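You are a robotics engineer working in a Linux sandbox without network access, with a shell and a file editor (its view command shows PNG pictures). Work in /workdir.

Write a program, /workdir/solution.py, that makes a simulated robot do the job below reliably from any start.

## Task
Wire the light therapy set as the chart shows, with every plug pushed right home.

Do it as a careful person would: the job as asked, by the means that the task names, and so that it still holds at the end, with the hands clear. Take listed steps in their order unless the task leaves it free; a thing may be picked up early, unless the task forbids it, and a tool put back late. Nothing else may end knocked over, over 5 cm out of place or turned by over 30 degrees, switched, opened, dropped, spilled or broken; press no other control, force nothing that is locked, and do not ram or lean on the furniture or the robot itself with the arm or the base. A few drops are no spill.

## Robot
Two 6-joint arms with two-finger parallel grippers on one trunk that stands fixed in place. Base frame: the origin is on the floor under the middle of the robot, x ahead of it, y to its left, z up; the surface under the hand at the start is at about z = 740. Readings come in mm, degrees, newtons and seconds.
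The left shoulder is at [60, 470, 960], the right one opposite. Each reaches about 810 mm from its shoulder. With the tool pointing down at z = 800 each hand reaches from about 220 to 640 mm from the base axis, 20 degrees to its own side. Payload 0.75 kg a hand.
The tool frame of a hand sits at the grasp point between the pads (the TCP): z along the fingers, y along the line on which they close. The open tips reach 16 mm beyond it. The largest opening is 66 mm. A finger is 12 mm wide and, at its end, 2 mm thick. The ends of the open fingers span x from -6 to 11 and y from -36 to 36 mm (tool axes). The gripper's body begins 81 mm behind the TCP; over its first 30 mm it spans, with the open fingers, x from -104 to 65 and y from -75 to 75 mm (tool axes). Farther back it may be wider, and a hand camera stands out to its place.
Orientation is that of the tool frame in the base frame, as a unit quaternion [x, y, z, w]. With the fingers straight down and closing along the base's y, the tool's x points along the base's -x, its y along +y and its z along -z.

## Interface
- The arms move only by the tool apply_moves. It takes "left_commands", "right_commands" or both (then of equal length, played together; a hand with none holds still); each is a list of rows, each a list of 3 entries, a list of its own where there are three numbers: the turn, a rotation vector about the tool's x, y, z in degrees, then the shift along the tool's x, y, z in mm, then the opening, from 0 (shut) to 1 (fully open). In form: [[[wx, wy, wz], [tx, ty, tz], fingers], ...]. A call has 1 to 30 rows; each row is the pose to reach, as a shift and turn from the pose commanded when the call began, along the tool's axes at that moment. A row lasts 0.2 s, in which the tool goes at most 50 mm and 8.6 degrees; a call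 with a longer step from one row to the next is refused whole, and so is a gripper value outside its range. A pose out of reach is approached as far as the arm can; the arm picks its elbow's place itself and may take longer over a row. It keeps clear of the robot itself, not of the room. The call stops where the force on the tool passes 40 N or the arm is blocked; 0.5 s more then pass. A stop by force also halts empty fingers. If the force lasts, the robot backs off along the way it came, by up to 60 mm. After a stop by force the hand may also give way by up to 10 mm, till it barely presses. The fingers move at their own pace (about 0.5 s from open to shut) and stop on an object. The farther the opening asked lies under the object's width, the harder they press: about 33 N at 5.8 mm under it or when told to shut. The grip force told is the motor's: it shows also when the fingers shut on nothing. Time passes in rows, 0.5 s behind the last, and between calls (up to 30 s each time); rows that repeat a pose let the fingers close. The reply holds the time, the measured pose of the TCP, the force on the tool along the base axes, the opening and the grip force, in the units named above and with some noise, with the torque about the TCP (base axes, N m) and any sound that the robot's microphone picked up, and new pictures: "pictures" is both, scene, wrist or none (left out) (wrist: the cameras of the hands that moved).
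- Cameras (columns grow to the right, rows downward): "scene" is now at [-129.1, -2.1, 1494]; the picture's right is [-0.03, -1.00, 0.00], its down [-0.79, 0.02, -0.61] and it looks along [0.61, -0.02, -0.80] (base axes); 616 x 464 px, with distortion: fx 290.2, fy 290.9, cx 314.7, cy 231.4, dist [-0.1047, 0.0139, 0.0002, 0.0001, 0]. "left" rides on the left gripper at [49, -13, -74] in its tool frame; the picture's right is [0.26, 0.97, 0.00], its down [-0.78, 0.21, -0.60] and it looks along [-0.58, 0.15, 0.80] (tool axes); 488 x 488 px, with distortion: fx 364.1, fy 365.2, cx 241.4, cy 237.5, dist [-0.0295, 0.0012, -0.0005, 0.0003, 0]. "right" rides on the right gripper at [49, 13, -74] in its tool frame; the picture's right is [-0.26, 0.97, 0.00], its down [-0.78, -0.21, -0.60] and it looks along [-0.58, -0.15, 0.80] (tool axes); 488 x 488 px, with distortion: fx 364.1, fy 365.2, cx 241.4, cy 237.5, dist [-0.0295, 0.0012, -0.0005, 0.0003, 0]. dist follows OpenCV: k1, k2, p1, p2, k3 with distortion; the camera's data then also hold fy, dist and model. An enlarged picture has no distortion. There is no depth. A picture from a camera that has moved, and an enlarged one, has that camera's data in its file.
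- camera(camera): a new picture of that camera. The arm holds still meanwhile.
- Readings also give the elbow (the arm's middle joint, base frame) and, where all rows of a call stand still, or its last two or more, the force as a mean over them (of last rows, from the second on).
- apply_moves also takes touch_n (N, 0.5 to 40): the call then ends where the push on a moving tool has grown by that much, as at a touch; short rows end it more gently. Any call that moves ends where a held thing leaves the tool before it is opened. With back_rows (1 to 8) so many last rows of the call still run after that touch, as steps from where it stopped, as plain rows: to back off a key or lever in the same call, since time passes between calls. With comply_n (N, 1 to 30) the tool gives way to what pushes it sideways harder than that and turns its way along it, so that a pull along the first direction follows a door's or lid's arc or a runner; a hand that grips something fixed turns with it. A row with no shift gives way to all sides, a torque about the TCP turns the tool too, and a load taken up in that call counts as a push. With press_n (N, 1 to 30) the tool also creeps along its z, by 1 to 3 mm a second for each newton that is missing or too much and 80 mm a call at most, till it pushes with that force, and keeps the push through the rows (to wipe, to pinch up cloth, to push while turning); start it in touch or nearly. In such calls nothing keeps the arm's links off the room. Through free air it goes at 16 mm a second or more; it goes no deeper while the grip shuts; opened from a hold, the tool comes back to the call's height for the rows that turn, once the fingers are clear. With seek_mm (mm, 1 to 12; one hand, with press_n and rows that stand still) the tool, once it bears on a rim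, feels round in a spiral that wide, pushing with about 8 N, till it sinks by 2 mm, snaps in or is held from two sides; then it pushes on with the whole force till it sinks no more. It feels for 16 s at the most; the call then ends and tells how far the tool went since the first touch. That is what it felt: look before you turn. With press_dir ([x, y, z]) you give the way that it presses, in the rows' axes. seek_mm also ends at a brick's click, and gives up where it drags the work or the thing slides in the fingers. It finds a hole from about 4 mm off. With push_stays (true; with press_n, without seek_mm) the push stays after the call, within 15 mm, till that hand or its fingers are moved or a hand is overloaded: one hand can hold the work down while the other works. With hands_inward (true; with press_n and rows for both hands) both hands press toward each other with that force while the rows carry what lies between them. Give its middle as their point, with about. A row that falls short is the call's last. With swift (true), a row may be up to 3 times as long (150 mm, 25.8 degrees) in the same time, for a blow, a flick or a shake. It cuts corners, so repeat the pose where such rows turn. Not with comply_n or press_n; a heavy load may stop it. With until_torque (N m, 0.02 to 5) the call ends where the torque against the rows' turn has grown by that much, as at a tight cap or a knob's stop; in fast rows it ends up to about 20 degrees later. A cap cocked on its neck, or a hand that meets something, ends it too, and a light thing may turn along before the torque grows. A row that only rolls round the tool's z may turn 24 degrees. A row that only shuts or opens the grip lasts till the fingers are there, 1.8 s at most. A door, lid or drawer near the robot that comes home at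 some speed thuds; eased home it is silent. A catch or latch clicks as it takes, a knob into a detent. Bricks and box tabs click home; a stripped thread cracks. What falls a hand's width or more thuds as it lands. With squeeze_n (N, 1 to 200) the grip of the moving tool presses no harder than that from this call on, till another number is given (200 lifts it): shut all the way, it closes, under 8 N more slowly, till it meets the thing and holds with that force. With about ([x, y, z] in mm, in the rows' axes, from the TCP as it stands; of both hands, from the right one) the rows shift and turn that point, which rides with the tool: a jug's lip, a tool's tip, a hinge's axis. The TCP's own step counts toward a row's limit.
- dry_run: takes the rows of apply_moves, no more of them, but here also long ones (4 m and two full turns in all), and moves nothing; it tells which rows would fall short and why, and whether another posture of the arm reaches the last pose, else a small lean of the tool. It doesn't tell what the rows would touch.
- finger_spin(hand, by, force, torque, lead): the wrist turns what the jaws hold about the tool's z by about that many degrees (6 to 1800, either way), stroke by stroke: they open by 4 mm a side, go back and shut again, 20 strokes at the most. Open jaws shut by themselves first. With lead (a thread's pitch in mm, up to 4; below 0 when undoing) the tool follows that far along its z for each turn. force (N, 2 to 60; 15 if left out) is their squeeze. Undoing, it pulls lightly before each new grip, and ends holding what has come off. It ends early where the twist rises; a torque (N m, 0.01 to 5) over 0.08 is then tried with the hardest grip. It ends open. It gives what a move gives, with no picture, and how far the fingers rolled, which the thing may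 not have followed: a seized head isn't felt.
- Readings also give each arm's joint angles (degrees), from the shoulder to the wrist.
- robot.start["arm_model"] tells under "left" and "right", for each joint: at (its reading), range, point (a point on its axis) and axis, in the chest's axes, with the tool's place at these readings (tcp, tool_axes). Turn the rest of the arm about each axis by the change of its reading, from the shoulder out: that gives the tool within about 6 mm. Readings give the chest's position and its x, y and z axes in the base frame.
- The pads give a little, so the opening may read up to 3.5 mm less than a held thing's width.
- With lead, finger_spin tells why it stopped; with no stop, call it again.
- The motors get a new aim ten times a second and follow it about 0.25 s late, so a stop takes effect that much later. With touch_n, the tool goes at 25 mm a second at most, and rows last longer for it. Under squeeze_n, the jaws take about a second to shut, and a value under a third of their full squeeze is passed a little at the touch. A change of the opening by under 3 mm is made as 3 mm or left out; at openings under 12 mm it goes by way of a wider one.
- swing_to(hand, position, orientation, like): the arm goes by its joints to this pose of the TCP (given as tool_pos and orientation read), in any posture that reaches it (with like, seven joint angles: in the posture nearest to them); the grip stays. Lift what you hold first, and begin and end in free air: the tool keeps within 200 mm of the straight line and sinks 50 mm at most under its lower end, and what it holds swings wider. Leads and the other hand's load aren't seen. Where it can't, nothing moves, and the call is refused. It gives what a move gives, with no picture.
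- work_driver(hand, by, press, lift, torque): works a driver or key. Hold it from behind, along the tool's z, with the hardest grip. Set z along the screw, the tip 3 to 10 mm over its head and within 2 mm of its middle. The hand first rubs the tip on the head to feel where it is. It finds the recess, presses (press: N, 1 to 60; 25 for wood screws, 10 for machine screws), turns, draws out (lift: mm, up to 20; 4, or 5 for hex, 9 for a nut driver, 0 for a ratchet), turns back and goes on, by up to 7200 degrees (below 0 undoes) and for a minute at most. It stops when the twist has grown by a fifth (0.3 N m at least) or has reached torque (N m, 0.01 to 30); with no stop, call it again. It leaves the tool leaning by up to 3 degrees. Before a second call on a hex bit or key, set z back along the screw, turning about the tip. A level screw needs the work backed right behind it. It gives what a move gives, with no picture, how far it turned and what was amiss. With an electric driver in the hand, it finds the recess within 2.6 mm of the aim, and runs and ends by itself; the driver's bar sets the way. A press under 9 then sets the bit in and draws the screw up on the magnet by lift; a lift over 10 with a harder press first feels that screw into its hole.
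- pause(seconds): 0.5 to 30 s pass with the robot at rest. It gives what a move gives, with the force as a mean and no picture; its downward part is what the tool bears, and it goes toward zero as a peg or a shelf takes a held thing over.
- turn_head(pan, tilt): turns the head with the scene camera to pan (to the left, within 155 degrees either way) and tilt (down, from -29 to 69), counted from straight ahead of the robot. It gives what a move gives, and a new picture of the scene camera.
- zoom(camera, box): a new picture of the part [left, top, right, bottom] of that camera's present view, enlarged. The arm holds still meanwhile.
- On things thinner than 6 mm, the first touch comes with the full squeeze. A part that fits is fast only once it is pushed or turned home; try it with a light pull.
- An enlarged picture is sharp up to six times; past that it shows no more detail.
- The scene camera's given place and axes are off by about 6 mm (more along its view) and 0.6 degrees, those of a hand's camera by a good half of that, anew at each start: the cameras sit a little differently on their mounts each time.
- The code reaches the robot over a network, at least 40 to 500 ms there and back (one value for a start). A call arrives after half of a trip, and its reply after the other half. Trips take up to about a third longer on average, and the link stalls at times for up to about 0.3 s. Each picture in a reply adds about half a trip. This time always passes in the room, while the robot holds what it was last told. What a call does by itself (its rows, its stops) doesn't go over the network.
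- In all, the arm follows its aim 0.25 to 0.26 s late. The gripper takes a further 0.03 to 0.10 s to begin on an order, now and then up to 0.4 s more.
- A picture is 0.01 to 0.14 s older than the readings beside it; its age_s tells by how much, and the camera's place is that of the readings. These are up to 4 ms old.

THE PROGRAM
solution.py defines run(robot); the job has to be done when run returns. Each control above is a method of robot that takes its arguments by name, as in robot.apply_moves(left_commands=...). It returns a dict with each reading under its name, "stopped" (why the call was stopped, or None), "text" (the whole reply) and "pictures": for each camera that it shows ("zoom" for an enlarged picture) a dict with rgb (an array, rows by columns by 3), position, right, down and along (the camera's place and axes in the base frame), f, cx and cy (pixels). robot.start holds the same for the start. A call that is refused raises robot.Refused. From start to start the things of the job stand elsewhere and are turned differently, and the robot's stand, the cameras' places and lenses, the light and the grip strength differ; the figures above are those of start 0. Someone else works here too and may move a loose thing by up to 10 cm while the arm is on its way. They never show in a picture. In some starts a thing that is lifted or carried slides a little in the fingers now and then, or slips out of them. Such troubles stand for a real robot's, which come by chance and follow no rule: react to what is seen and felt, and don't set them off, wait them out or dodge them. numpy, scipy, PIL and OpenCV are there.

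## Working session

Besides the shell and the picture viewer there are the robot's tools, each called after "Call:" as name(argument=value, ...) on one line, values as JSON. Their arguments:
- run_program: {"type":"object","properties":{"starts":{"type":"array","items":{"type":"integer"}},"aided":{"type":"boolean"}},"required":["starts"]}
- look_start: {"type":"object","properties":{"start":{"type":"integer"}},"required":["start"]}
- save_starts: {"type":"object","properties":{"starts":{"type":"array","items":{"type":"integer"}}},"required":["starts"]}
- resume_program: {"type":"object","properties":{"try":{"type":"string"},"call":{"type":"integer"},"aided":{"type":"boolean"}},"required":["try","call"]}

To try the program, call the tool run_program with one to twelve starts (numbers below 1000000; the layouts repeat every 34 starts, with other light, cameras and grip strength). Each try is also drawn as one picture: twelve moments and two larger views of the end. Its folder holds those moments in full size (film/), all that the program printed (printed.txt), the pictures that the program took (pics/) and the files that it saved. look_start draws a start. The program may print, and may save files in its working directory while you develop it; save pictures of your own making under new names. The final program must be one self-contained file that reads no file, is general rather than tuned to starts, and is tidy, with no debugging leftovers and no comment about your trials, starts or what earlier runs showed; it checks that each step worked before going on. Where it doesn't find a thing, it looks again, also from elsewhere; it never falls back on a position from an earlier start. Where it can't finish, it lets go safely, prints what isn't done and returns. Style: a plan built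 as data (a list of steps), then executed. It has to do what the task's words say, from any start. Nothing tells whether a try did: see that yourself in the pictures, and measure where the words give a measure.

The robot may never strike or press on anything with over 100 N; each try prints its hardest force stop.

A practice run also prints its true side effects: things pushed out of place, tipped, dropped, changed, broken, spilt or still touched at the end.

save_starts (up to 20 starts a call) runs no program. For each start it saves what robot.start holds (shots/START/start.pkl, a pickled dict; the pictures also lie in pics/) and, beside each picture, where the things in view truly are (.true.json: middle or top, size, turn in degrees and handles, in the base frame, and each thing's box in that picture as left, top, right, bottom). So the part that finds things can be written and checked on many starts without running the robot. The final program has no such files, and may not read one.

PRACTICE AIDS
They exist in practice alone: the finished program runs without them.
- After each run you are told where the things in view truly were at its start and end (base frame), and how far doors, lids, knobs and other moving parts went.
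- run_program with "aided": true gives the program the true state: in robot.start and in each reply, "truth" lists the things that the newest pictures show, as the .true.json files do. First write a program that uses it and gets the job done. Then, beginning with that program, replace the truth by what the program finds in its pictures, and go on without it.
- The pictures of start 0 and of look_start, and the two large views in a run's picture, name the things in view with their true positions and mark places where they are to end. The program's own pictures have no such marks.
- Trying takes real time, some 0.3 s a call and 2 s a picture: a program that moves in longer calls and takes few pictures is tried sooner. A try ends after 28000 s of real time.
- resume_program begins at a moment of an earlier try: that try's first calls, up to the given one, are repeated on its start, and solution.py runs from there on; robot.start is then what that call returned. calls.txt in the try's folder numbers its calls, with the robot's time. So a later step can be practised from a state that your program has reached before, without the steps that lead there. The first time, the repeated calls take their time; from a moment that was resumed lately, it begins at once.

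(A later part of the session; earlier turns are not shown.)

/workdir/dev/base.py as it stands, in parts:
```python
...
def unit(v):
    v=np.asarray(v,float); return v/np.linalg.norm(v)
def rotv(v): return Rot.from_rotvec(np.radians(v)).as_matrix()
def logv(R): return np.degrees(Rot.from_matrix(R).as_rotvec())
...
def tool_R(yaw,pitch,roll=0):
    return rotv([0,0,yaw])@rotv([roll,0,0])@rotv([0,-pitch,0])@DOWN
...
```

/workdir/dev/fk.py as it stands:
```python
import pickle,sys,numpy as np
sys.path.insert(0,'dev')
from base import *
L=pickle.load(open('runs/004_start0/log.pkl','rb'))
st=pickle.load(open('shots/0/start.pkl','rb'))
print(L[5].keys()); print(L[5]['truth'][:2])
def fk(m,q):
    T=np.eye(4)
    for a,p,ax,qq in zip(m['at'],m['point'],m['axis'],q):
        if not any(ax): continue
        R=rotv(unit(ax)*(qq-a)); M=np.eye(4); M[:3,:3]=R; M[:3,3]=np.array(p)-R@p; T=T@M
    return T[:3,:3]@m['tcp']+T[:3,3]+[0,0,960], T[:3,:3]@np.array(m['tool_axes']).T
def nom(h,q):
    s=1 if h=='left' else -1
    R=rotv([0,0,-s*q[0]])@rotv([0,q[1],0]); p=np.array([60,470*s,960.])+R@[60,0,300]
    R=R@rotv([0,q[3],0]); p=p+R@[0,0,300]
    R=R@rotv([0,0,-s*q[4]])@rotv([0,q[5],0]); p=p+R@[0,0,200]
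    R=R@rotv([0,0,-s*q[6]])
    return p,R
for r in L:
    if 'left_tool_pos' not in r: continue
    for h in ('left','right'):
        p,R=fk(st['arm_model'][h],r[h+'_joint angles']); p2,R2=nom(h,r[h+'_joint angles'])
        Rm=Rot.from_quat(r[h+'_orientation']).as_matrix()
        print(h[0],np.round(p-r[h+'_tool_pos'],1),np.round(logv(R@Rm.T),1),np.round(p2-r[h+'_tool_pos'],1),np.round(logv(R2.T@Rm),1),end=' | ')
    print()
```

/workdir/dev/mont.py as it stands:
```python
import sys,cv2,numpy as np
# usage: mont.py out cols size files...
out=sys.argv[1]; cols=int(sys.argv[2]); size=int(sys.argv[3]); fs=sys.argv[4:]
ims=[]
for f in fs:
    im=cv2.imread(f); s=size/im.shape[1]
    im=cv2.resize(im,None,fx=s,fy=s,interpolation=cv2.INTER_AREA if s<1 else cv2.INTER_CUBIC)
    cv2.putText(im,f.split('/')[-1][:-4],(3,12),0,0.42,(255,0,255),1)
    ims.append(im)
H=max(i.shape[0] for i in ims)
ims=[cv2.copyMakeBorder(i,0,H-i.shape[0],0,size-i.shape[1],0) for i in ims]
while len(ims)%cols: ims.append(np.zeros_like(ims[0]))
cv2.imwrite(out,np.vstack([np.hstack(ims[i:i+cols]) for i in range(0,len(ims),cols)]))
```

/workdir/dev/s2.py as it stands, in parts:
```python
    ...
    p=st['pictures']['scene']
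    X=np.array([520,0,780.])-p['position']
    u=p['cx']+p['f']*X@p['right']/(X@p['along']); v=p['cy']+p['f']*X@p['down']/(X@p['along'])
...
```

View /workdir/dev/m.png

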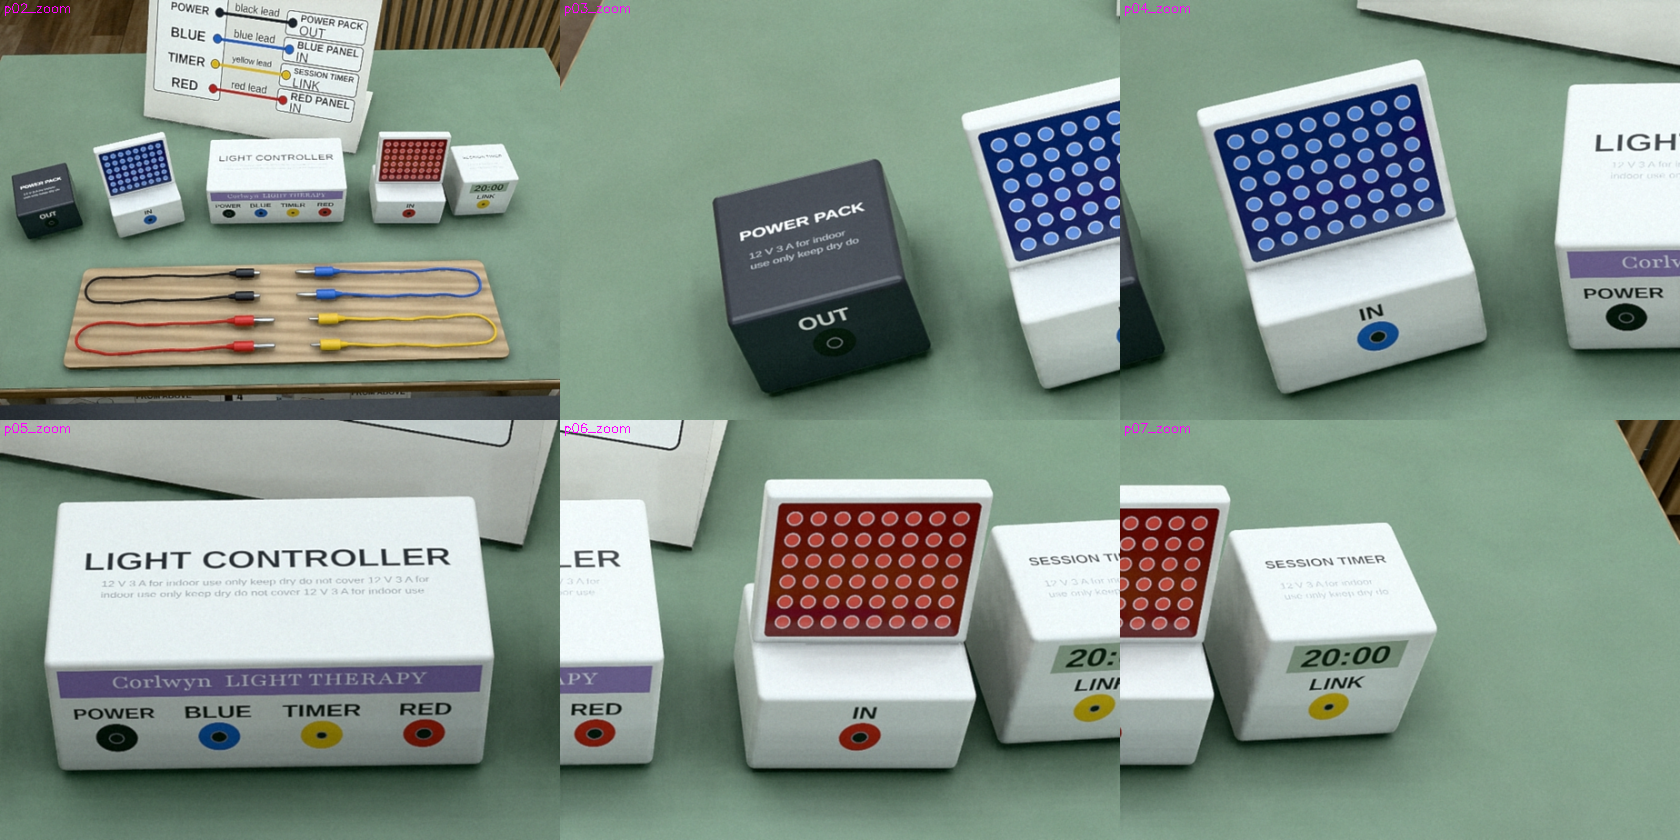

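View /workdir/dev/m2.png

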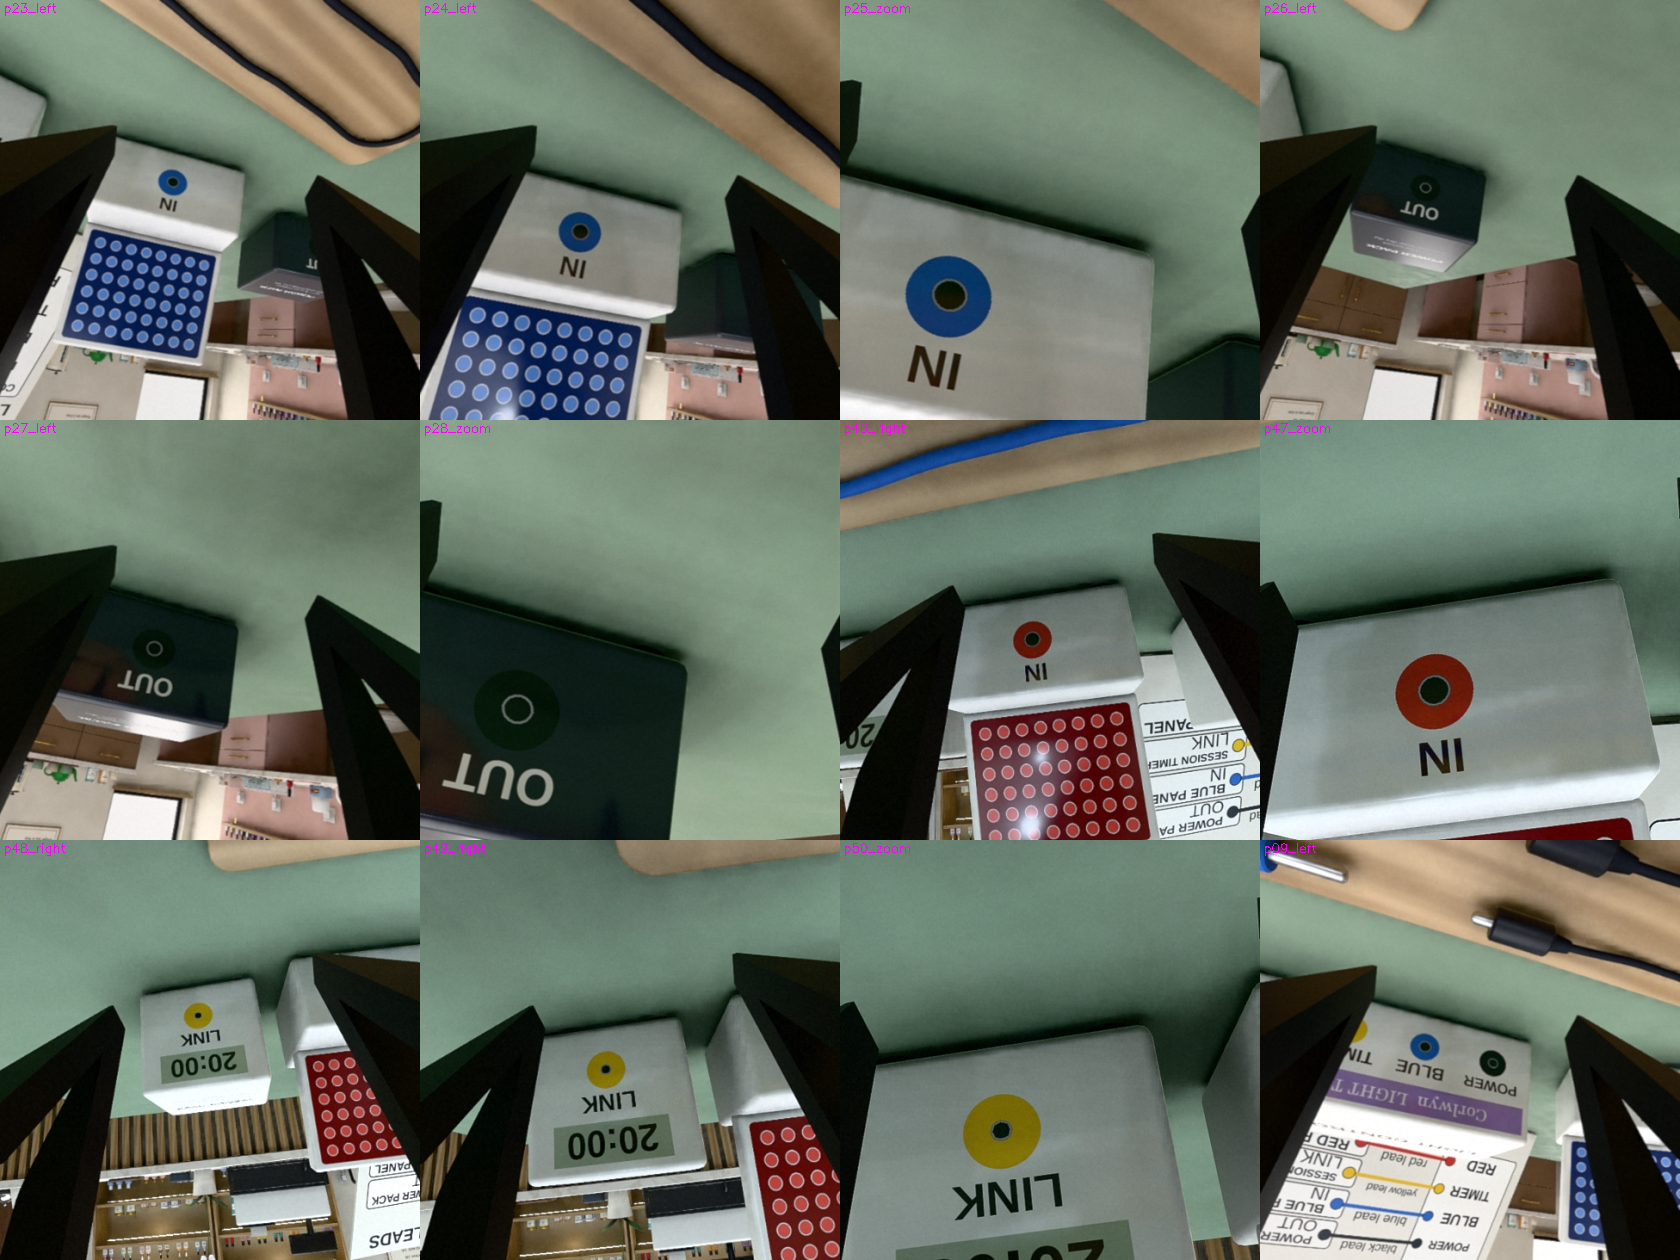

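```bash
cd /workdir
cat > dev/vis.py <<'E'
import numpy as np, cv2, math
from base import *
class View:
    def __init__(s,pic):
        s.rgb=pic['rgb']; s.img=s.rgb.astype(np.float32)
        s.C=np.array(pic['position'],float)
        R=np.array([pic['right'],pic['down'],pic['along']],float)
        u,_,vt=np.linalg.svd(R); s.R=u@vt
        s.f=np.array([pic['f'],pic.get('fy',pic['f'])]); s.c=np.array([pic['cx'],pic['cy']])
        s.dist=np.array(pic.get('dist',np.zeros(5)),float)
    def project(s,X):
        Y=(X-s.C)@s.R.T; x=Y[...,:2]/np.maximum(Y[...,2:],1e-3)
        r2=np.minimum((x*x).sum(-1,keepdims=True),3); k1,k2,p1,p2,_=s.dist
        xy=x[...,:1]*x[...,1:]
        x=x*(1+k1*r2+k2*r2*r2)+np.concatenate([2*p1*xy+p2*(r2+2*x[...,:1]**2),p1*(r2+2*x[...,1:]**2)+2*p2*xy],-1)
        return x*s.f+s.c
    def ray(s,uv):
        K=np.array([[s.f[0],0,s.c[0]],[0,s.f[1],s.c[1]],[0,0,1]])
        x=cv2.undistortPoints(np.array(uv,float).reshape(-1,1,2),K,s.dist).reshape(-1,2)
        return (np.c_[x,np.ones(len(x))]@s.R).reshape(np.shape(uv)[:-1]+(3,))
    def sample(s,uv,img=None):
        img=s.img if img is None else img
        uv=uv.astype(np.float32)
        return cv2.remap(img,uv[...,0],uv[...,1],cv2.INTER_LINEAR,borderMode=cv2.BORDER_REPLICATE)
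    def inside(s,uv,m=2):
        h,w=s.rgb.shape[:2]; return (uv[...,0]>m)&(uv[...,0]<w-1-m)&(uv[...,1]>m)&(uv[...,1]<h-1-m)
# device frame: origin at foot of front face middle; x into the device, y left, z up
WHITE=np.array([190,190,190.]); 
COL=dict(black=(20,28,22),blue=(20,90,170),yellow=(190,165,20),red=(165,35,20),purple=(110,85,160))
def circle(y,z,r,inner,outer,step=2.0):
    n=max(10,int(2*np.pi*r/step)); a=np.arange(n)*2*np.pi/n
    t=np.c_[np.zeros(n),-np.sin(a),np.cos(a)]; N=np.c_[np.zeros(n),np.cos(a),np.sin(a)]
    return np.c_[np.array([0,y,z])+r*N,t,N,np.tile(unit(np.subtract(outer,inner)),(n,1))]
def line(a,b,N,inner,outer,step=3.0):
    a=np.array(a,float);b=np.array(b,float); n=max(2,int(np.linalg.norm(b-a)/step)); k=(np.arange(n)+.5)/n
    return np.c_[a+k[:,None]*(b-a),np.tile(np.r_[unit(b-a),N,unit(np.subtract(outer,inner))],(n,1))]
def rect(y0,y1,z0,z1,inner,outer):
    return np.vstack([line([0,y0,z0],[0,y1,z0],[0,0,-1],inner,outer),line([0,y0,z1],[0,y1,z1],[0,0,1],inner,outer),
      line([0,y0,z0],[0,y0,z1],[0,-1,0],inner,outer),line([0,y1,z0],[0,y1,z1],[0,1,0],inner,outer)])
def proj_edges(v,E,R,t):
    X=E[:,:3]@R.T+t; u=v.project(X); d=v.project(X+.2*E[:,3:6]@R.T)-u; o=v.project(X+.2*E[:,6:9]@R.T)-u
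    n=np.c_[-d[:,1],d[:,0]]; n/=np.linalg.norm(n,axis=1,keepdims=True)+1e-9; n*=np.sign((n*o).sum(1))[:,None]
    return X,u,n
def coarse(v,E,R,t,rad,blur=2.):
    X,u,n=proj_edges(v,E,R,t)
    im=cv2.GaussianBlur(v.img,(0,0),blur); gx=cv2.Sobel(im,-1,1,0)/8; gy=cv2.Sobel(im,-1,0,1)/8
    mag=np.sqrt((gx*gx+gy*gy).sum(2,keepdims=True))+3; G=np.dstack([gx/mag,gy/mag])
    G=np.pad(G,((2*rad,2*rad),(2*rad,2*rad),(0,0))); S=np.zeros((2*rad+1,)*2,np.float32)
    for (a,b),nn,c in zip(np.round(u).astype(int),n,E[:,9:12]):
        if not v.inside(np.array([a,b]),-rad+1): continue
        S+=G[b+rad:b+3*rad+1,a+rad:a+3*rad+1]@np.r_[nn[0]*c,nn[1]*c].astype(np.float32)
    j,i=np.unravel_index(S.argmax(),S.shape); m=u[v.inside(u)].mean(0)
    r0,r1=unit(v.ray(m)),unit(v.ray(m+[i-rad,j-rad]))
    Q=Rot.from_rotvec(np.cross(r0,r1)).as_matrix()
    return Q@R,Q@(t-v.C)+v.C,S.max()/len(E)
def fit(v,E,R,t,radii=(12,8,5,3,3,2),prior=(20,10)):
    R0,t0=R,t
    for rad in radii:
        X,u,n=proj_edges(v,E,R,t); s=np.arange(-rad-2,rad+2.1,.5)
        P=v.sample(u[:,None]+s[None,:,None]*n[:,None])
        D=cv2.GaussianBlur(P,(0,1),1.2); D=D[:,2:]-D[:,:-2]; s=s[1:-1]
        g=(D*E[:,None,9:12]).sum(2); g=g*np.clip(g/(np.linalg.norm(D,axis=2)+1e-6),0,1)**4
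        k=(g*np.exp(-.5*(s/rad)**2))[:,1:-1].argmax(1)+1; i=np.arange(len(k))
        a,b,c=g[i,k-1],g[i,k],g[i,k+1]
        off=s[k]+.5*np.clip(.5*(a-c)/np.minimum(a-2*b+c,-1e-6),-1,1)
        w=np.clip((b-4)/10,0,1)*v.inside(u)
        cen=X.mean(0); J=np.zeros((len(X),6))
        for j in range(3):
            e=np.eye(3)[j]
            J[:,j]=((v.project(X+.1*e)-u)*n).sum(1)/.1
            J[:,3+j]=((v.project(X+np.cross(e,X-cen)*np.radians(.1))-u)*n).sum(1)/.1
        x=np.zeros(6); Wp=np.diag([1/prior[0]**2]*3+[1/prior[1]**2]*3); dev=np.r_[t-t0,logv(R@R0.T)]
        for it in range(6):
            r=off-J@x; ww=w/(1+(r/max(.4,rad/6))**2)**2 if it else w/(1+(r/rad)**2)
            x=np.linalg.solve(J.T@(J*ww[:,None])+Wp,J.T@(ww*off)-Wp@dev)
        Q=rotv(x[3:]); R=Q@R; t=Q@(t-cen)+cen+x[:3]
    r=off-J@x; ok=(abs(r)<1)&(w>.3)
    return R,t,ok,r
def rectify(v,R,t,y0,y1,z0,z1,k=4):
    yy,zz=np.meshgrid(np.arange(y1,y0,-1/k),np.arange(z1,z0,-1/k))
    X=np.stack([0*yy,yy,zz],-1)@R.T+t
    u=v.project(X); return v.sample(u),v.inside(u)
E
cat > dev/t1.py <<'E'
import pickle,sys
sys.path.insert(0,'dev')
from vis import *
E=np.vstack([circle(y,25,10.5,COL[c],WHITE) for y,c in zip((78,26,-26,-78),('black','blue','yellow','red'))]+[rect(-104,104,58,79,COL['purple'],WHITE)])
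L=pickle.load(open('runs/007_start12/log.pkl','rb'))
out=[]
for i in [5,8,9,10,11,14,17,30,31,32]:
    k,p=list(L[i]['pictures'].items())[0]; v=View(p)
    R,t=np.eye(3),np.array([530,0,740.])
    R,t,s=coarse(v,E,R,t,50)
    R,t,ok,r=fit(v,E,R,t)
    print(i,k,round(s,2),np.round(t,1),np.round(logv(R),1),ok.sum(),len(ok),r[ok].std().round(2))
    im,m=rectify(v,R,t,-115,115,-5,90,3); im=(im*m[...,None]).astype(np.uint8).copy()
    for e in E: cv2.circle(im,(int(round((115-e[1])*3)),int(round((90-e[2])*3))),0,(0,255,0),-1)
    out.append(im[...,::-1])
cv2.imwrite('dev/m.png',np.vstack([np.hstack(out[i:i+2]) for i in range(0,6,2)]))
E
python3 dev/t1.py
```

```text
5 zoom 0.75 [532.4   4.5 740. ] [-1.1 -4.7  0.2] 219 280 0.29
8 left 0.45 [546.1  -4.2 753.3] [ 0.7 -9.7 -3.4] 131 280 0.42
9 left 0.52 [550.  -10.5 755.5] [  1.1 -15.4  -2.2] 119 280 0.25
10 left 0.47 [550.7  -6.9 750. ] [ 2.4 -7.   3.5] 91 280 0.28
11 left 0.36 [541.8 -11.2 748.6] [ 1.6  1.1 -2.7] 79 280 0.18
14 left 0.34 [536.2 -20.4 757.7] [ -0.6 -14.2  -6.6] 60 280 0.34
17 left 0.57 [533.9 -26.5 735.6] [ 0.3 -7.  -6.8] 238 280 0.41
30 right 0.48 [519.5  -6.4 729.9] [ 3.  -2.1 -1.3] 157 280 0.42
31 right 0.46 [535.7 -17.5 730. ] [  0.7 -11.4  -4.9] 164 280 0.33
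32 right 0.31 [533.5 -16.  733.4] [ 1.7 -7.4 -3.3] 110 280 0.39
```

View /workdir/dev/m.png

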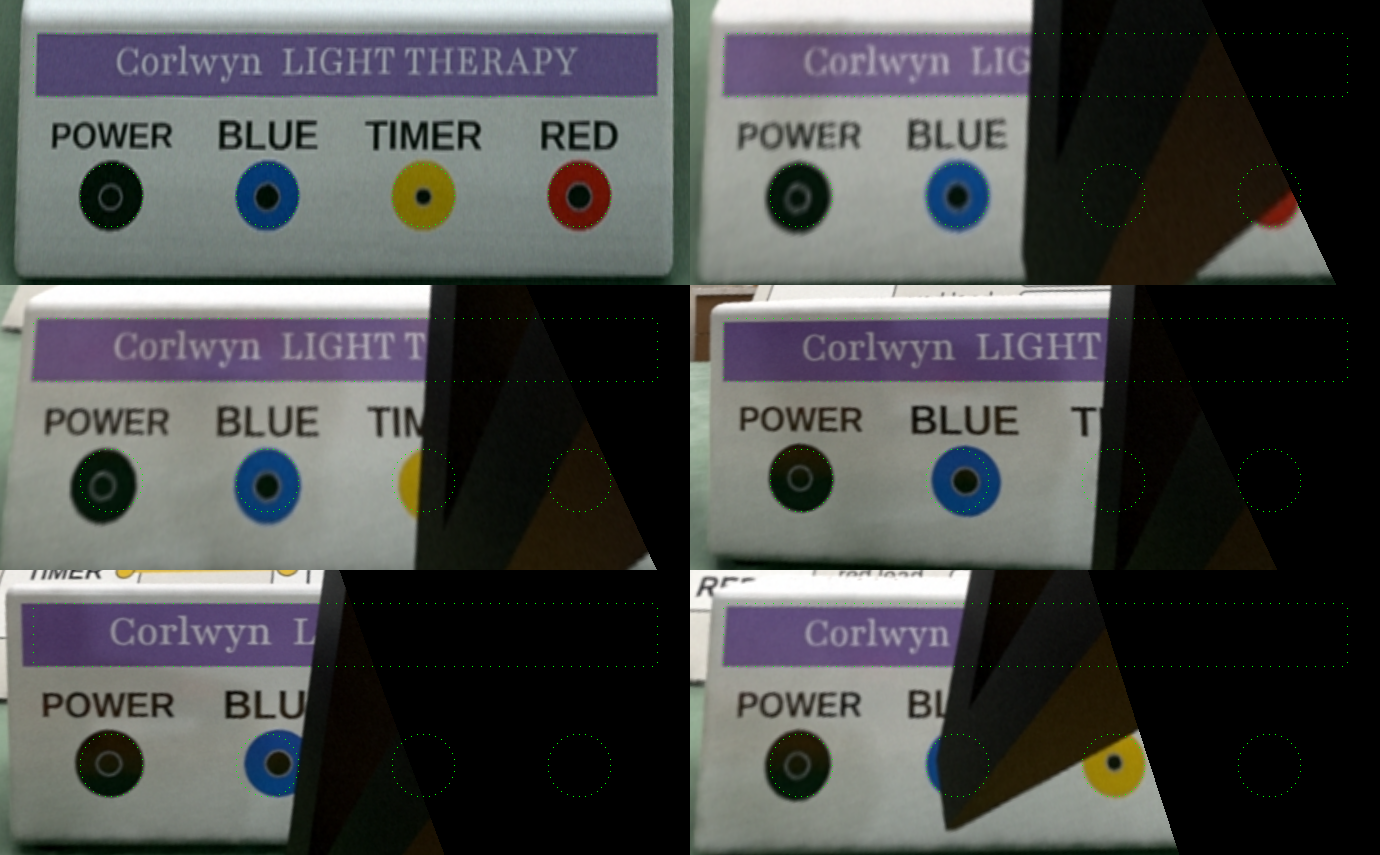

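```bash
cd /workdir && cat > dev/t2.py <<'E'
import pickle,sys
sys.path.insert(0,'dev')
from vis import *
L=pickle.load(open('runs/007_start12/log.pkl','rb'))
D=dict(pack=(3,563,379,-70,100,90),blue=(4,560,218,-71,85,110),ctrl=(5,590,0,-90,120,220),red=(6,567,-214,-91,85,110),timer=(7,585,-336,-87,85,90))
out=[]
for n,(i,x,y,yaw,d,w) in D.items():
    v=View(L[i]['pictures']['zoom']); R=rotv([0,0,yaw+90]); t=np.array([x,y,740.])-R[:,0]*d/2+[2.4,4.5,0]
    im,m=rectify(v,R,t,-w/2-10,w/2+10,-10,100,5); im=im.astype(np.uint8).copy()
    im=(255*(im/255.)**.7).astype(np.uint8)
    for z in range(0,100,10):
        cv2.line(im,(0,(100-z)*5),(12,(100-z)*5),(255,0,0),1); cv2.putText(im,str(z),(14,(100-z)*5+4),0,.35,(255,0,0))
    out.append(im[...,::-1])
a=np.hstack([out[2],out[0]]); b=np.hstack([out[1],out[4],out[0]*0]); 
cv2.imwrite('dev/m.png',np.vstack([a,b]))
E
python3 dev/t2.py
```

```text
(no output)
```

View /workdir/dev/m.png

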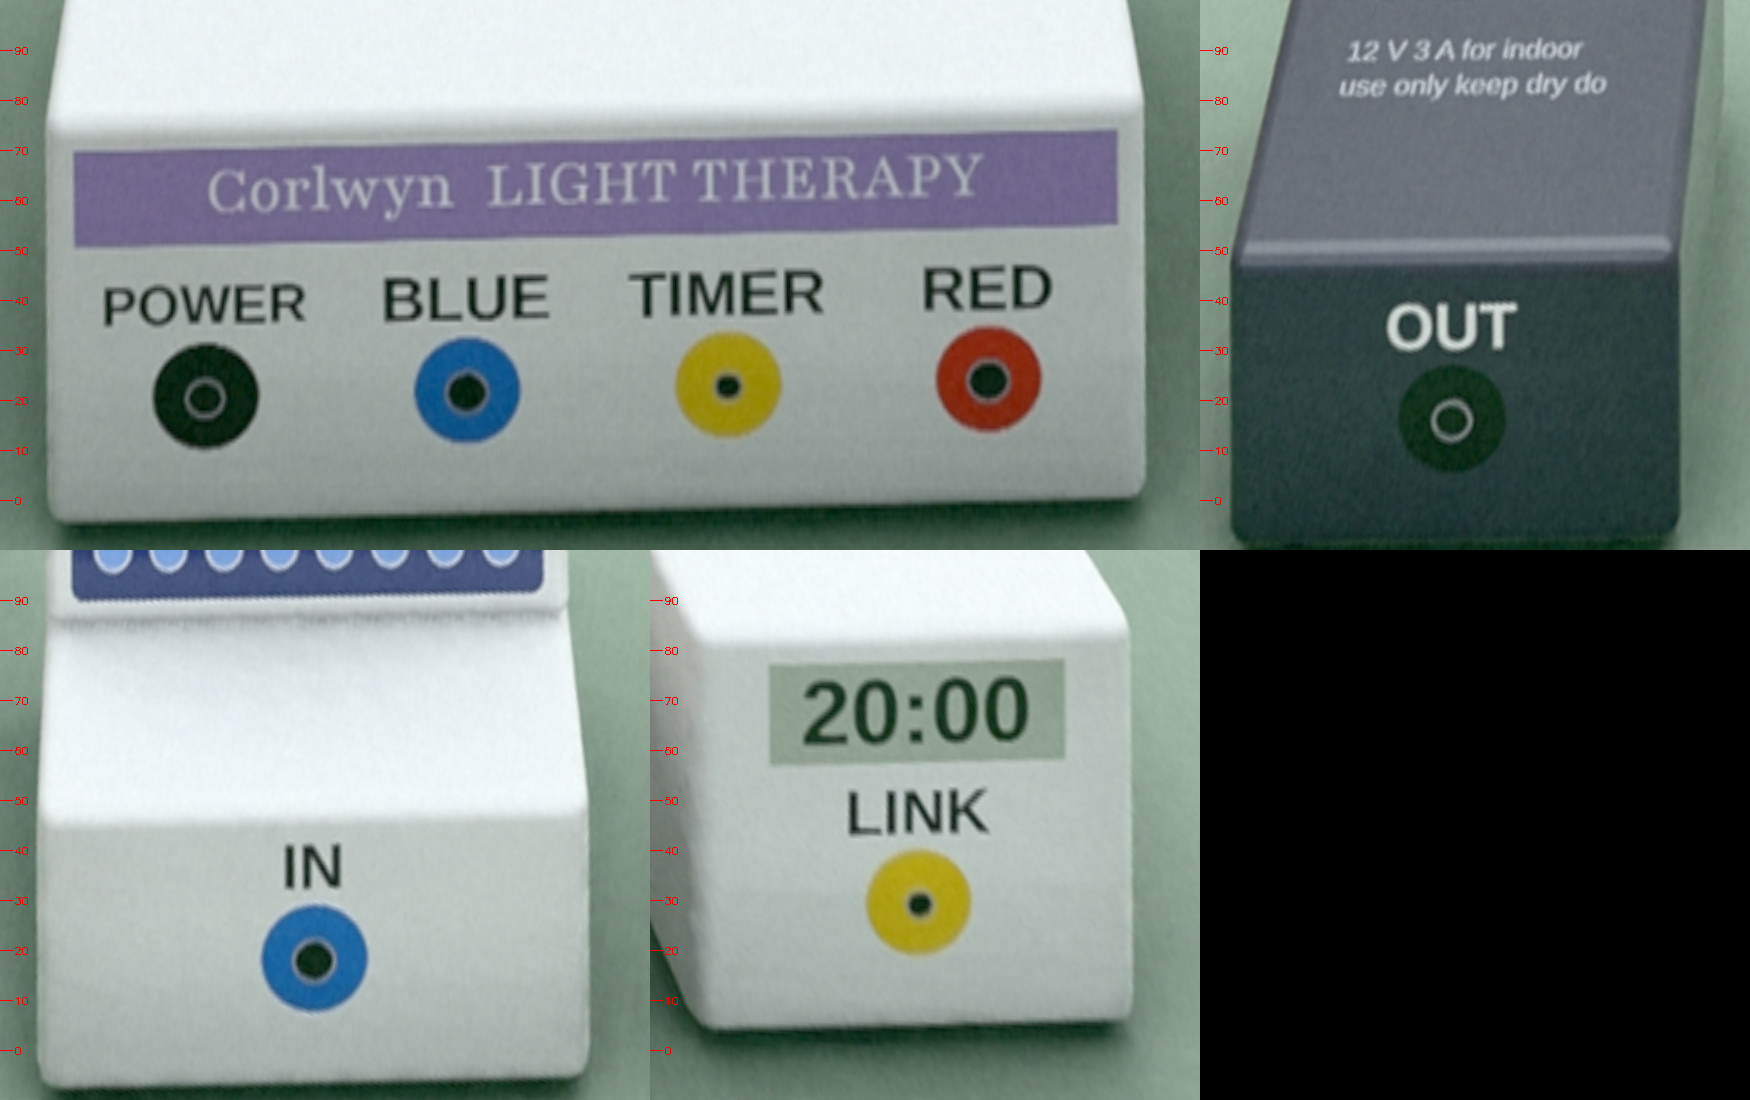

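```bash
cd /workdir && cat > dev/t1.py <<'E'
import pickle,sys
sys.path.insert(0,'dev')
from vis import *
np.set_printoptions(suppress=True,linewidth=200)
def model(sp=52,r=10.6,b=104.3,z0=30.2,z1=49.3):
    return np.vstack([circle(y*sp,26,r,COL[c],WHITE) for y,c in zip((1.5,.5,-.5,-1.5),('black','blue','yellow','red'))]+[rect(-b,b,26+z0,26+z1,COL['purple'],WHITE)])
E=model()
for run in ('007_start12','007_start10'):
  if run.endswith('10'):
    import glob,json
    L=[]
    for f in sorted(glob.glob(f'runs/{run}/pics/*_left.json'))[1:16]:
        p=json.load(open(f)); p['rgb']=cv2.imread(f[:-4]+'png')[...,::-1]; L.append({'pictures':{'left':p}})
    idx=range(15)
  else:
    L=pickle.load(open(f'runs/{run}/log.pkl','rb')); idx=[5]+list(range(8,23))+list(range(30,45))
  for i in idx:
    k,p=list(L[i]['pictures'].items())[0]; v=View(p)
    R,t=np.eye(3),np.array([530,0,740.])
    R,t,s=coarse(v,E,R,t,50)
    R,t,ok,r=fit(v,E,R,t,radii=(8,5,4,3,3,2,2,2),prior=(10,5))
    # true = Q*(read - t)+t0
    Q=R.T; C=Q@(v.C-t)+[530,0,740]
    s=''
    if k!='zoom':
        m=np.array([49,-13 if k=='left' else 13,-74.]); sg=1 if k=='left' else -1
        Rc=np.array([[.26*sg,.97,0],[-.78,.21*sg,-.6],[-.58,.15*sg,.8]]); Rt=v.R.T@Rc; tcp=v.C-Rt@m
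        s=f"tcp {np.round(tcp)} tcperr {np.round(Q@(tcp-t)+[530,0,740]-tcp,1)} rot_tool {np.round(Rt.T@logv(Q),1)}"
    print(i,k[0],'rot',np.round(logv(Q),1),s,ok.sum(),r[ok].std().round(2))
E
python3 dev/t1.py
```

```text
5 z rot [ 0.3  0.1 -0.8]  282 0.18
8 l rot [-1.7  3.4  1.8] tcp [381.  63. 901.] tcperr [-4.4  3.  -6.5] rot_tool [ 1.1  3.4 -2.2] 149 0.18
9 l rot [-1.2  4.   2.3] tcp [403.  22. 831.] tcperr [-0.5  7.3 -8.1] rot_tool [-0.1  4.  -2.6] 172 0.24
10 l rot [-1.5  3.5  2.4] tcp [441.  25. 790.] tcperr [-1.1  7.7 -8.5] rot_tool [ 0.1  3.6 -2.8] 153 0.18
11 l rot [-1.5  3.3  3. ] tcp [440.  60. 780.] tcperr [-1.7  8.3 -8.1] rot_tool [-0.2  3.4 -3.3] 120 0.19
12 l rot [-1.5  3.5  2.4] tcp [441.  26. 791.] tcperr [-1.2  8.  -8.7] rot_tool [ 0.1  3.5 -2.8] 152 0.17
13 l rot [-1.2  4.4  2.4] tcp [402.  20. 822.] tcperr [ 0.1  7.5 -7.3] rot_tool [-0.1  4.5 -2.6] 177 0.22
14 l rot [-0.6  3.8  3. ] tcp [403.  62. 823.] tcperr [ 0.7 13.3 -9.8] rot_tool [-1.7  3.8 -2.5] 123 0.21
15 l rot [-2.2  3.2  1.7] tcp [419.  60. 831.] tcperr [-3.3  4.2 -5.5] rot_tool [ 1.7  3.2 -2.2] 136 0.2
16 l rot [-1.5  2.7  3.2] tcp [399. 118. 824.] tcperr [ 0.7  9.7 -4.2] rot_tool [ 0.8  1.7 -4.1] 165 0.22
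17 l rot [-1.8  1.5  3.6] tcp [379. 156. 846.] tcperr [ 0.6  8.9 -1.8] rot_tool [ 0.2 -0.6 -4.3] 282 0.24
18 l rot [-1.3  3.9  1.7] tcp [403.   0. 831.] tcperr [ -1.7   4.3 -10.4] rot_tool [-1.   4.1 -1.4] 147 0.19
19 l rot [-1.1  4.2  2. ] tcp [402.  21. 830.] tcperr [ -3.2   6.2 -12.1] rot_tool [ 0.8  4.6 -0.9] 173 0.21
20 l rot [-1.2  3.   3. ] tcp [399.  18. 822.] tcperr [ 3.1  8.2 -5.1] rot_tool [-0.9  1.9 -3.9] 206 0.22
21 l rot [-2.4  1.3  3.2] tcp [396.  78. 802.] tcperr [ 4.9  8.  -0.3] rot_tool [-0.5 -2.4 -3.5] 99 0.22
22 l rot [-0.7  3.6  2.2] tcp [302.  63. 901.] tcperr [-4.6  7.  -8.8] rot_tool [-0.5  3.6 -2.2] 143 0.17
30 r rot [-2.6 -4.9  2. ] tcp [380. -65. 902.] tcperr [1.9 9.2 0.6] rot_tool [ 1.8 -5.  -2.8] 180 0.18
31 r rot [-1.8 -3.8  3.1] tcp [401. -25. 831.] tcperr [-1.2 12.7  2.9] rot_tool [ 0.1 -3.9 -3.6] 208 0.14
32 r rot [-2.  -2.8  3.3] tcp [439. -27. 792.] tcperr [-2.4 12.4  3.4] rot_tool [ 0.1 -2.8 -3.9] 187 0.12
33 r rot [-2.  -2.5  3.9] tcp [439. -60. 782.] tcperr [-3.1 13.   2.9] rot_tool [-0.1 -2.6 -4.3] 168 0.16
34 r rot [-2.  -3.   3.3] tcp [440. -27. 791.] tcperr [-2.4 12.3  3.2] rot_tool [ 0.1 -3.  -3.9] 185 0.12
35 r rot [-1.8 -3.5  3.1] tcp [402. -20. 821.] tcperr [-1.  12.7  3.4] rot_tool [ 0.1 -3.6 -3.5] 210 0.15
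36 r rot [-1.  -1.9  4.8] tcp [403. -62. 823.] tcperr [-4.7 19.4  6. ] rot_tool [-2.6 -1.9 -4.1] 216 0.16
37 r rot [-2.9 -4.8  2.6] tcp [418. -61. 831.] tcperr [ 0.3  6.5 -1.5] rot_tool [ 2.1 -4.8 -3.2] 155 0.17
38 r rot [-2.1 -1.9  4.4] tcp [ 399. -119.  824.] tcperr [-6.  11.7 -0.3] rot_tool [ 0.2 -0.7 -5.1] 279 0.16
39 r rot [-3.1 -2.   4. ] tcp [ 380. -158.  847.] tcperr [-5.4  6.4 -4.6] rot_tool [ 1.   1.4 -5.1] 258 0.15
40 r rot [-1.9 -4.8  2.2] tcp [403.  -3. 830.] tcperr [ 0.9 11.5  4.2] rot_tool [-1.  -5.2 -2. ] 209 0.18
41 r rot [-1.8 -5.   2.3] tcp [402. -23. 831.] tcperr [ 1.9 12.1  6.3] rot_tool [ 1.4 -5.5 -1.2] 191 0.18
42 r rot [-1.7 -2.2  4.1] tcp [398. -19. 822.] tcperr [-8.  13.1 -0.2] rot_tool [-0.8 -0.8 -4.9] 246 0.1
43 r rot [-8.7 10.3 -8. ] tcp [399. -80. 802.] tcperr [ 9.9 -2.3  9.9] rot_tool [-4.9  8.8 12.1] 35 0.45
44 r rot [-0.9 -4.7  3.3] tcp [301. -65. 900.] tcperr [ 0.1 13.1  3.9] rot_tool [-0.9 -4.7 -3.3] 207 0.14
0 l rot [-1.7  1.   3.5] tcp [381.  59. 902.] tcperr [-4.3  2.4  2.7] rot_tool [ 0.4  1.  -3.9] 165 0.14
1 l rot [-2.1  1.5  3.4] tcp [403.  21. 829.] tcperr [-4.4  2.4  2.7] rot_tool [ 0.2  1.5 -4. ] 194 0.19
2 l rot [-2.1  2.2  3.4] tcp [441.  22. 793.] tcperr [-4.8  2.4  3. ] rot_tool [ 0.1  2.2 -4. ] 177 0.11
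3 l rot [-2.1  1.   3.5] tcp [439.  60. 781.] tcperr [-5.2  2.1  1.5] rot_tool [ 0.1  1.1 -4. ] 140 0.16
4 l rot [-2.1  2.1  3.4] tcp [442.  28. 790.] tcperr [-4.8  2.3  3. ] rot_tool [ 0.1  2.2 -4. ] 167 0.12
5 l rot [-2.1  1.5  3.4] tcp [403.  22. 818.] tcperr [-4.7  2.3  3. ] rot_tool [ 0.2  1.5 -4. ] 199 0.18
6 l rot [-2.8  1.5  3. ] tcp [404.  63. 820.] tcperr [-4.2  2.2  2.7] rot_tool [-0.1  1.6 -4.1] 157 0.17
7 l rot [-1.5  0.9  3.3] tcp [419.  61. 830.] tcperr [-4.8  2.7  2.4] rot_tool [ 0.6  0.9 -3.6] 141 0.14
8 l rot [-1.7  2.5  3.3] tcp [398. 119. 827.] tcperr [-0.8  4.6  2.3] rot_tool [ 0.8  1.4 -4.2] 206 0.16
9 l rot [-1.3  2.9  3. ] tcp [378. 156. 849.] tcperr [-0.4  4.1  1.7] rot_tool [ 1.2  0.6 -4.1] 282 0.15
10 l rot [-2.   0.5  3.5] tcp [405.   1. 830.] tcperr [-5.8  0.1  1.9] rot_tool [-0.3  1.2 -3.9] 158 0.16
11 l rot [-2.1  0.4  3.4] tcp [405.  19. 833.] tcperr [-5.9  0.9  2.6] rot_tool [ 0.2  1.5 -3.8] 177 0.18
12 l rot [-2.1  2.1  3.2] tcp [399.  20. 821.] tcperr [-3.7  3.6  1.4] rot_tool [ 0.   0.9 -4.3] 206 0.14
13 l rot [1.3 0.5 8.7] tcp [398.  78. 802.] tcperr [-2.9  5.4 -2.4] rot_tool [-4.   1.4 -7.8] 33 0.33
14 l rot [-1.6  1.1  4.7] tcp [303.  61. 902.] tcperr [-3.8 -4.5  3.5] rot_tool [-1.1  1.1 -4.9] 157 0.18
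```

```bash
cd /workdir && cat >> dev/base.py <<'E'
SIDE={'left':1,'right':-1}
def fk(h,q):
    s=SIDE[h]
    R=rotv([0,0,-s*q[0]])@rotv([0,q[1],0]); p=np.array([60,470*s,960.])+R@[60,0,300]
    R=R@rotv([0,q[2],0]); p=p+R@[0,0,300]
    R=R@rotv([0,0,-s*q[3]])@rotv([0,q[4],0]); p=p+R@[0,0,200]
    return p,R@rotv([0,0,-s*q[5]])
def q6(r,h):
    q=r[h+'_joint angles']; return np.array(q[:2]+q[3:])
E
cat > dev/t3.py <<'E'
import pickle,sys
sys.path.insert(0,'dev')
from vis import *
from scipy.optimize import least_squares
np.set_printoptions(suppress=True,linewidth=200,precision=2)
E=np.vstack([circle(y*52,26,10.6,COL[c],WHITE) for y,c in zip((1.5,.5,-.5,-1.5),('black','blue','yellow','red'))]+[rect(-104.3,104.3,56.2,75.3,COL['purple'],WHITE)])
L=pickle.load(open('runs/007_start12/log.pkl','rb'))
for h,idx in (('left',range(8,23)),('right',[i for i in range(30,45) if i!=43])):
    D=[]
    for i in idx:
        v=View(L[i]['pictures'][h]); R,t=np.eye(3),np.array([530,0,740.])
        R,t,s=coarse(v,E,R,t,50); R,t,ok,r=fit(v,E,R,t,radii=(8,5,4,3,3,2,2,2),prior=(10,5))
        D.append((q6(L[i],h),R,t,v))
    def res(x,full=False):
        out=[]
        for q,R,t,v in D:
            p0,R0=fk(h,q); p1,R1=fk(h,q+x[:6])
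            R1=R1@rotv(x[9:12]); p1=p1+R1@x[6:9]
            Q=R1@R0.T
            out.append(np.r_[(Q@(t+[0,0,26]-p0)+p1-[530,0,766]-x[12:15]),logv(Q@R)*3])
        if full: return np.array(out)
        return np.r_[np.ravel(out),x[:6]/3,x[6:9]/3,x[9:12]/.4,x[12:15]/1]
    x=least_squares(res,np.zeros(15)).x
    print(h,x); r=res(x,True); r[:,3:]/=3; print(r)
E
python3 dev/t3.py
```

```text
left [-1.5  -0.09  0.55  4.37 -0.26 -1.2   2.71 -2.04 -0.12  0.13  0.1   0.02  0.63 -0.64 -0.11]
[[-0.04  0.12 -0.44 -0.08  0.29 -0.06]
 [-0.54 -0.27  0.19 -0.01 -0.33 -0.05]
 [-0.07  0.12  0.35  0.03 -0.03  0.  ]
 [-0.14  0.03  0.42  0.03 -0.07 -0.19]
 [ 0.11 -0.04  0.4   0.04  0.01  0.02]
 [-0.65 -0.23  0.3  -0.01 -0.74 -0.03]
 [ 0.11 -0.14 -0.31  0.07 -0.41  0.18]
 [ 0.34  0.33  0.09  0.15  0.22  0.33]
 [-0.31  0.24  0.1   0.1  -0.32  0.12]
 [ 0.63 -0.28 -0.52  0.07  0.23 -0.02]
 [ 0.1  -0.09  0.1  -0.06  0.22 -0.2 ]
 [ 0.35 -0.38  0.28 -0.06  0.18 -0.29]
 [-0.52  0.14  0.06 -0.03 -0.16 -0.08]
 [ 0.28 -0.08  0.52  0.23  0.41  0.16]
 [ 0.97 -0.11 -1.65  0.03  0.29  0.08]]
right [ 1.73  1.09  0.05 -6.15 -1.14  2.15 -2.25  0.7  -3.14  0.34  0.54  0.04 -0.45 -0.88 -1.16]
[[-0.5  -0.01 -0.44  0.13  0.69  0.13]
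 [-0.35 -0.    0.13  0.12 -0.01  0.12]
 [ 0.67  0.06  0.09  0.08 -0.8   0.03]
 [ 1.04  0.19  0.1   0.11 -0.66  0.  ]
 [ 0.5   0.19  0.04  0.08 -0.62  0.03]
 [-0.19  0.07  0.41  0.14 -0.35  0.18]
 [-0.55 -0.52  0.11  0.09 -0.86  0.01]
 [ 0.99  0.29 -0.96 -0.04  0.93 -0.15]
 [-0.23  0.76 -0.2  -0.14 -0.19  0.04]
 [-0.14 -0.69  0.06 -0.36 -0.09 -0.24]
 [-0.25 -0.83  0.11  0.32  0.07  0.04]
 [-0.45  0.53 -0.48  0.15 -0.21  0.01]
 [ 0.12 -0.45  0.66  0.03 -0.23  0.19]
 [-1.11 -0.46 -0.8   0.    0.54 -0.02]]
```

```bash
cd /workdir
cat >> dev/base.py <<'E'
def jac(h,q):
    p,R=fk(h,q); J=np.zeros((6,6))
    for j in range(6):
        p1,R1=fk(h,q+np.eye(6)[j]*.01); J[:,j]=np.r_[p1-p,logv(R1@R.T)]/.01
    return J
def ik(h,p,R,q):
    q=np.array(q,float)
    for _ in range(20):
        p0,R0=fk(h,q); e=np.r_[p-p0,logv(R@R0.T)]
        if np.abs(e).max()<1e-3: break
        q+=np.linalg.solve(jac(h,q),e)
    return q
E
cat > dev/t4.py <<'E'
import pickle,sys
sys.path.insert(0,'dev')
from base import *
np.set_printoptions(suppress=True,linewidth=200,precision=2)
L=pickle.load(open('runs/005_start0/log.pkl','rb'))[-48:]
R=tool_R(0,30); p=np.array([470,75,790.]); k=0; A=[];B=[]
for ax in (2,1,0):
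    for d in [2,4,6,8,10,12,16,14,12,8,4,0,-4,-8,-4,0]:
        c=p.copy(); c[ax]+=d; r=L[k]; k+=1
        q=ik('left',np.array(r['left_tool_pos']),Rot.from_quat(r['left_orientation']).as_matrix(),q6(r,'left')); qc=ik('left',c,R,q)
        J=jac('left',q); J[:3]*=180/np.pi/1000
        tau=J.T@np.r_[r['left_wrist_force'],r['left_wrist_torque']]
        A.append(qc-q);B.append(tau)
        if ax>0 and k%2: print(ax,d,qc-q,tau)
A=np.array(A);B=np.array(B)
for j in range(6):
    c=np.polyfit(A[:,j],B[:,j],1); print(j,c,(B[:,j]-np.polyval(c,A[:,j])).std().round(2),np.percentile(A[:,j],[5,95]))
E
python3 dev/t4.py
```

```text
2 2 [-0.01  0.03  0.14 -0.04 -0.25  0.11] [-1.28  0.68  3.15  0.28  1.97  0.03]
2 6 [ 0.04 -0.38  0.07 -0.01 -0.02 -0.14] [-0.14  1.18  2.15  0.39  0.98  0.04]
2 10 [ 0.   -0.88  0.1   0.11 -0.17 -0.43] [-0.15  2.02  1.8   0.37  0.51  0.08]
2 16 [ 0.01 -1.35 -0.05  0.23  0.12 -0.47] [ 0.4   2.37  0.65  0.31 -0.46  0.09]
2 12 [ 0.   -0.92  0.02 -0.07 -0.3  -0.06] [-0.22  2.4   1.98  0.4   0.63  0.07]
2 4 [ 0.03 -0.07  0.18 -0.3  -0.28  0.57] [-0.78  0.2   1.55  0.06  1.15 -0.07]
2 -4 [ 0.02  0.35  0.15 -0.18 -0.25  0.32] [-0.53 -0.14  1.3   0.06  1.03 -0.07]
2 -4 [-0.02 -0.35  0.29  0.04 -0.33 -0.09] [-0.61  1.    1.23  0.03  0.52 -0.07]
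1 2 [-0.17 -1.04  0.75  0.06 -0.38 -0.41] [ 0.63  1.07 -1.88 -0.08 -1.58  0.09]
1 6 [-0.33 -1.28  0.88 -0.19 -0.34 -0.07] [ 1.63  0.11 -3.23 -0.08 -2.29  0.09]
1 10 [-0.29 -1.16  0.5  -0.09  0.08  0.09] [ 1.36  0.07 -3.12 -0.22 -2.12 -0.  ]
1 16 [-0.33 -1.16  0.69 -0.19 -0.18  0.35] [ 1.51  0.85 -2.4  -0.12 -1.91 -0.05]
1 12 [-0.02 -0.65 -0.38  0.08  0.12  0.03] [ 0.05  1.56  1.46  0.25  0.39 -0.04]
1 4 [ 0.18  0.3  -0.52  0.09 -0.06 -0.27] [-1.57  0.62  2.8   0.11  1.79 -0.04]
1 -4 [ 0.15  0.57 -0.58  0.21 -0.03 -0.58] [-1.56  0.62  3.2   0.27  2.05  0.05]
1 -4 [-0.03 -0.15  0.6  -0.09 -0.24 -0.29] [-0.48 -1.22 -1.41 -0.22 -0.41  0.12]
0 [-1.02 -0.13] 0.79 [-0.42  0.27]
1 [-0.52  0.4 ] 0.89 [-1.29  0.35]
2 [-4.91  1.27] 0.98 [-0.47  0.78]
3 [0.79 0.09] 0.23 [-0.24  0.21]
4 [2.24 0.38] 1.41 [-0.33  0.07]
5 [-0.13 -0.  ] 0.04 [-0.59  0.37]
```

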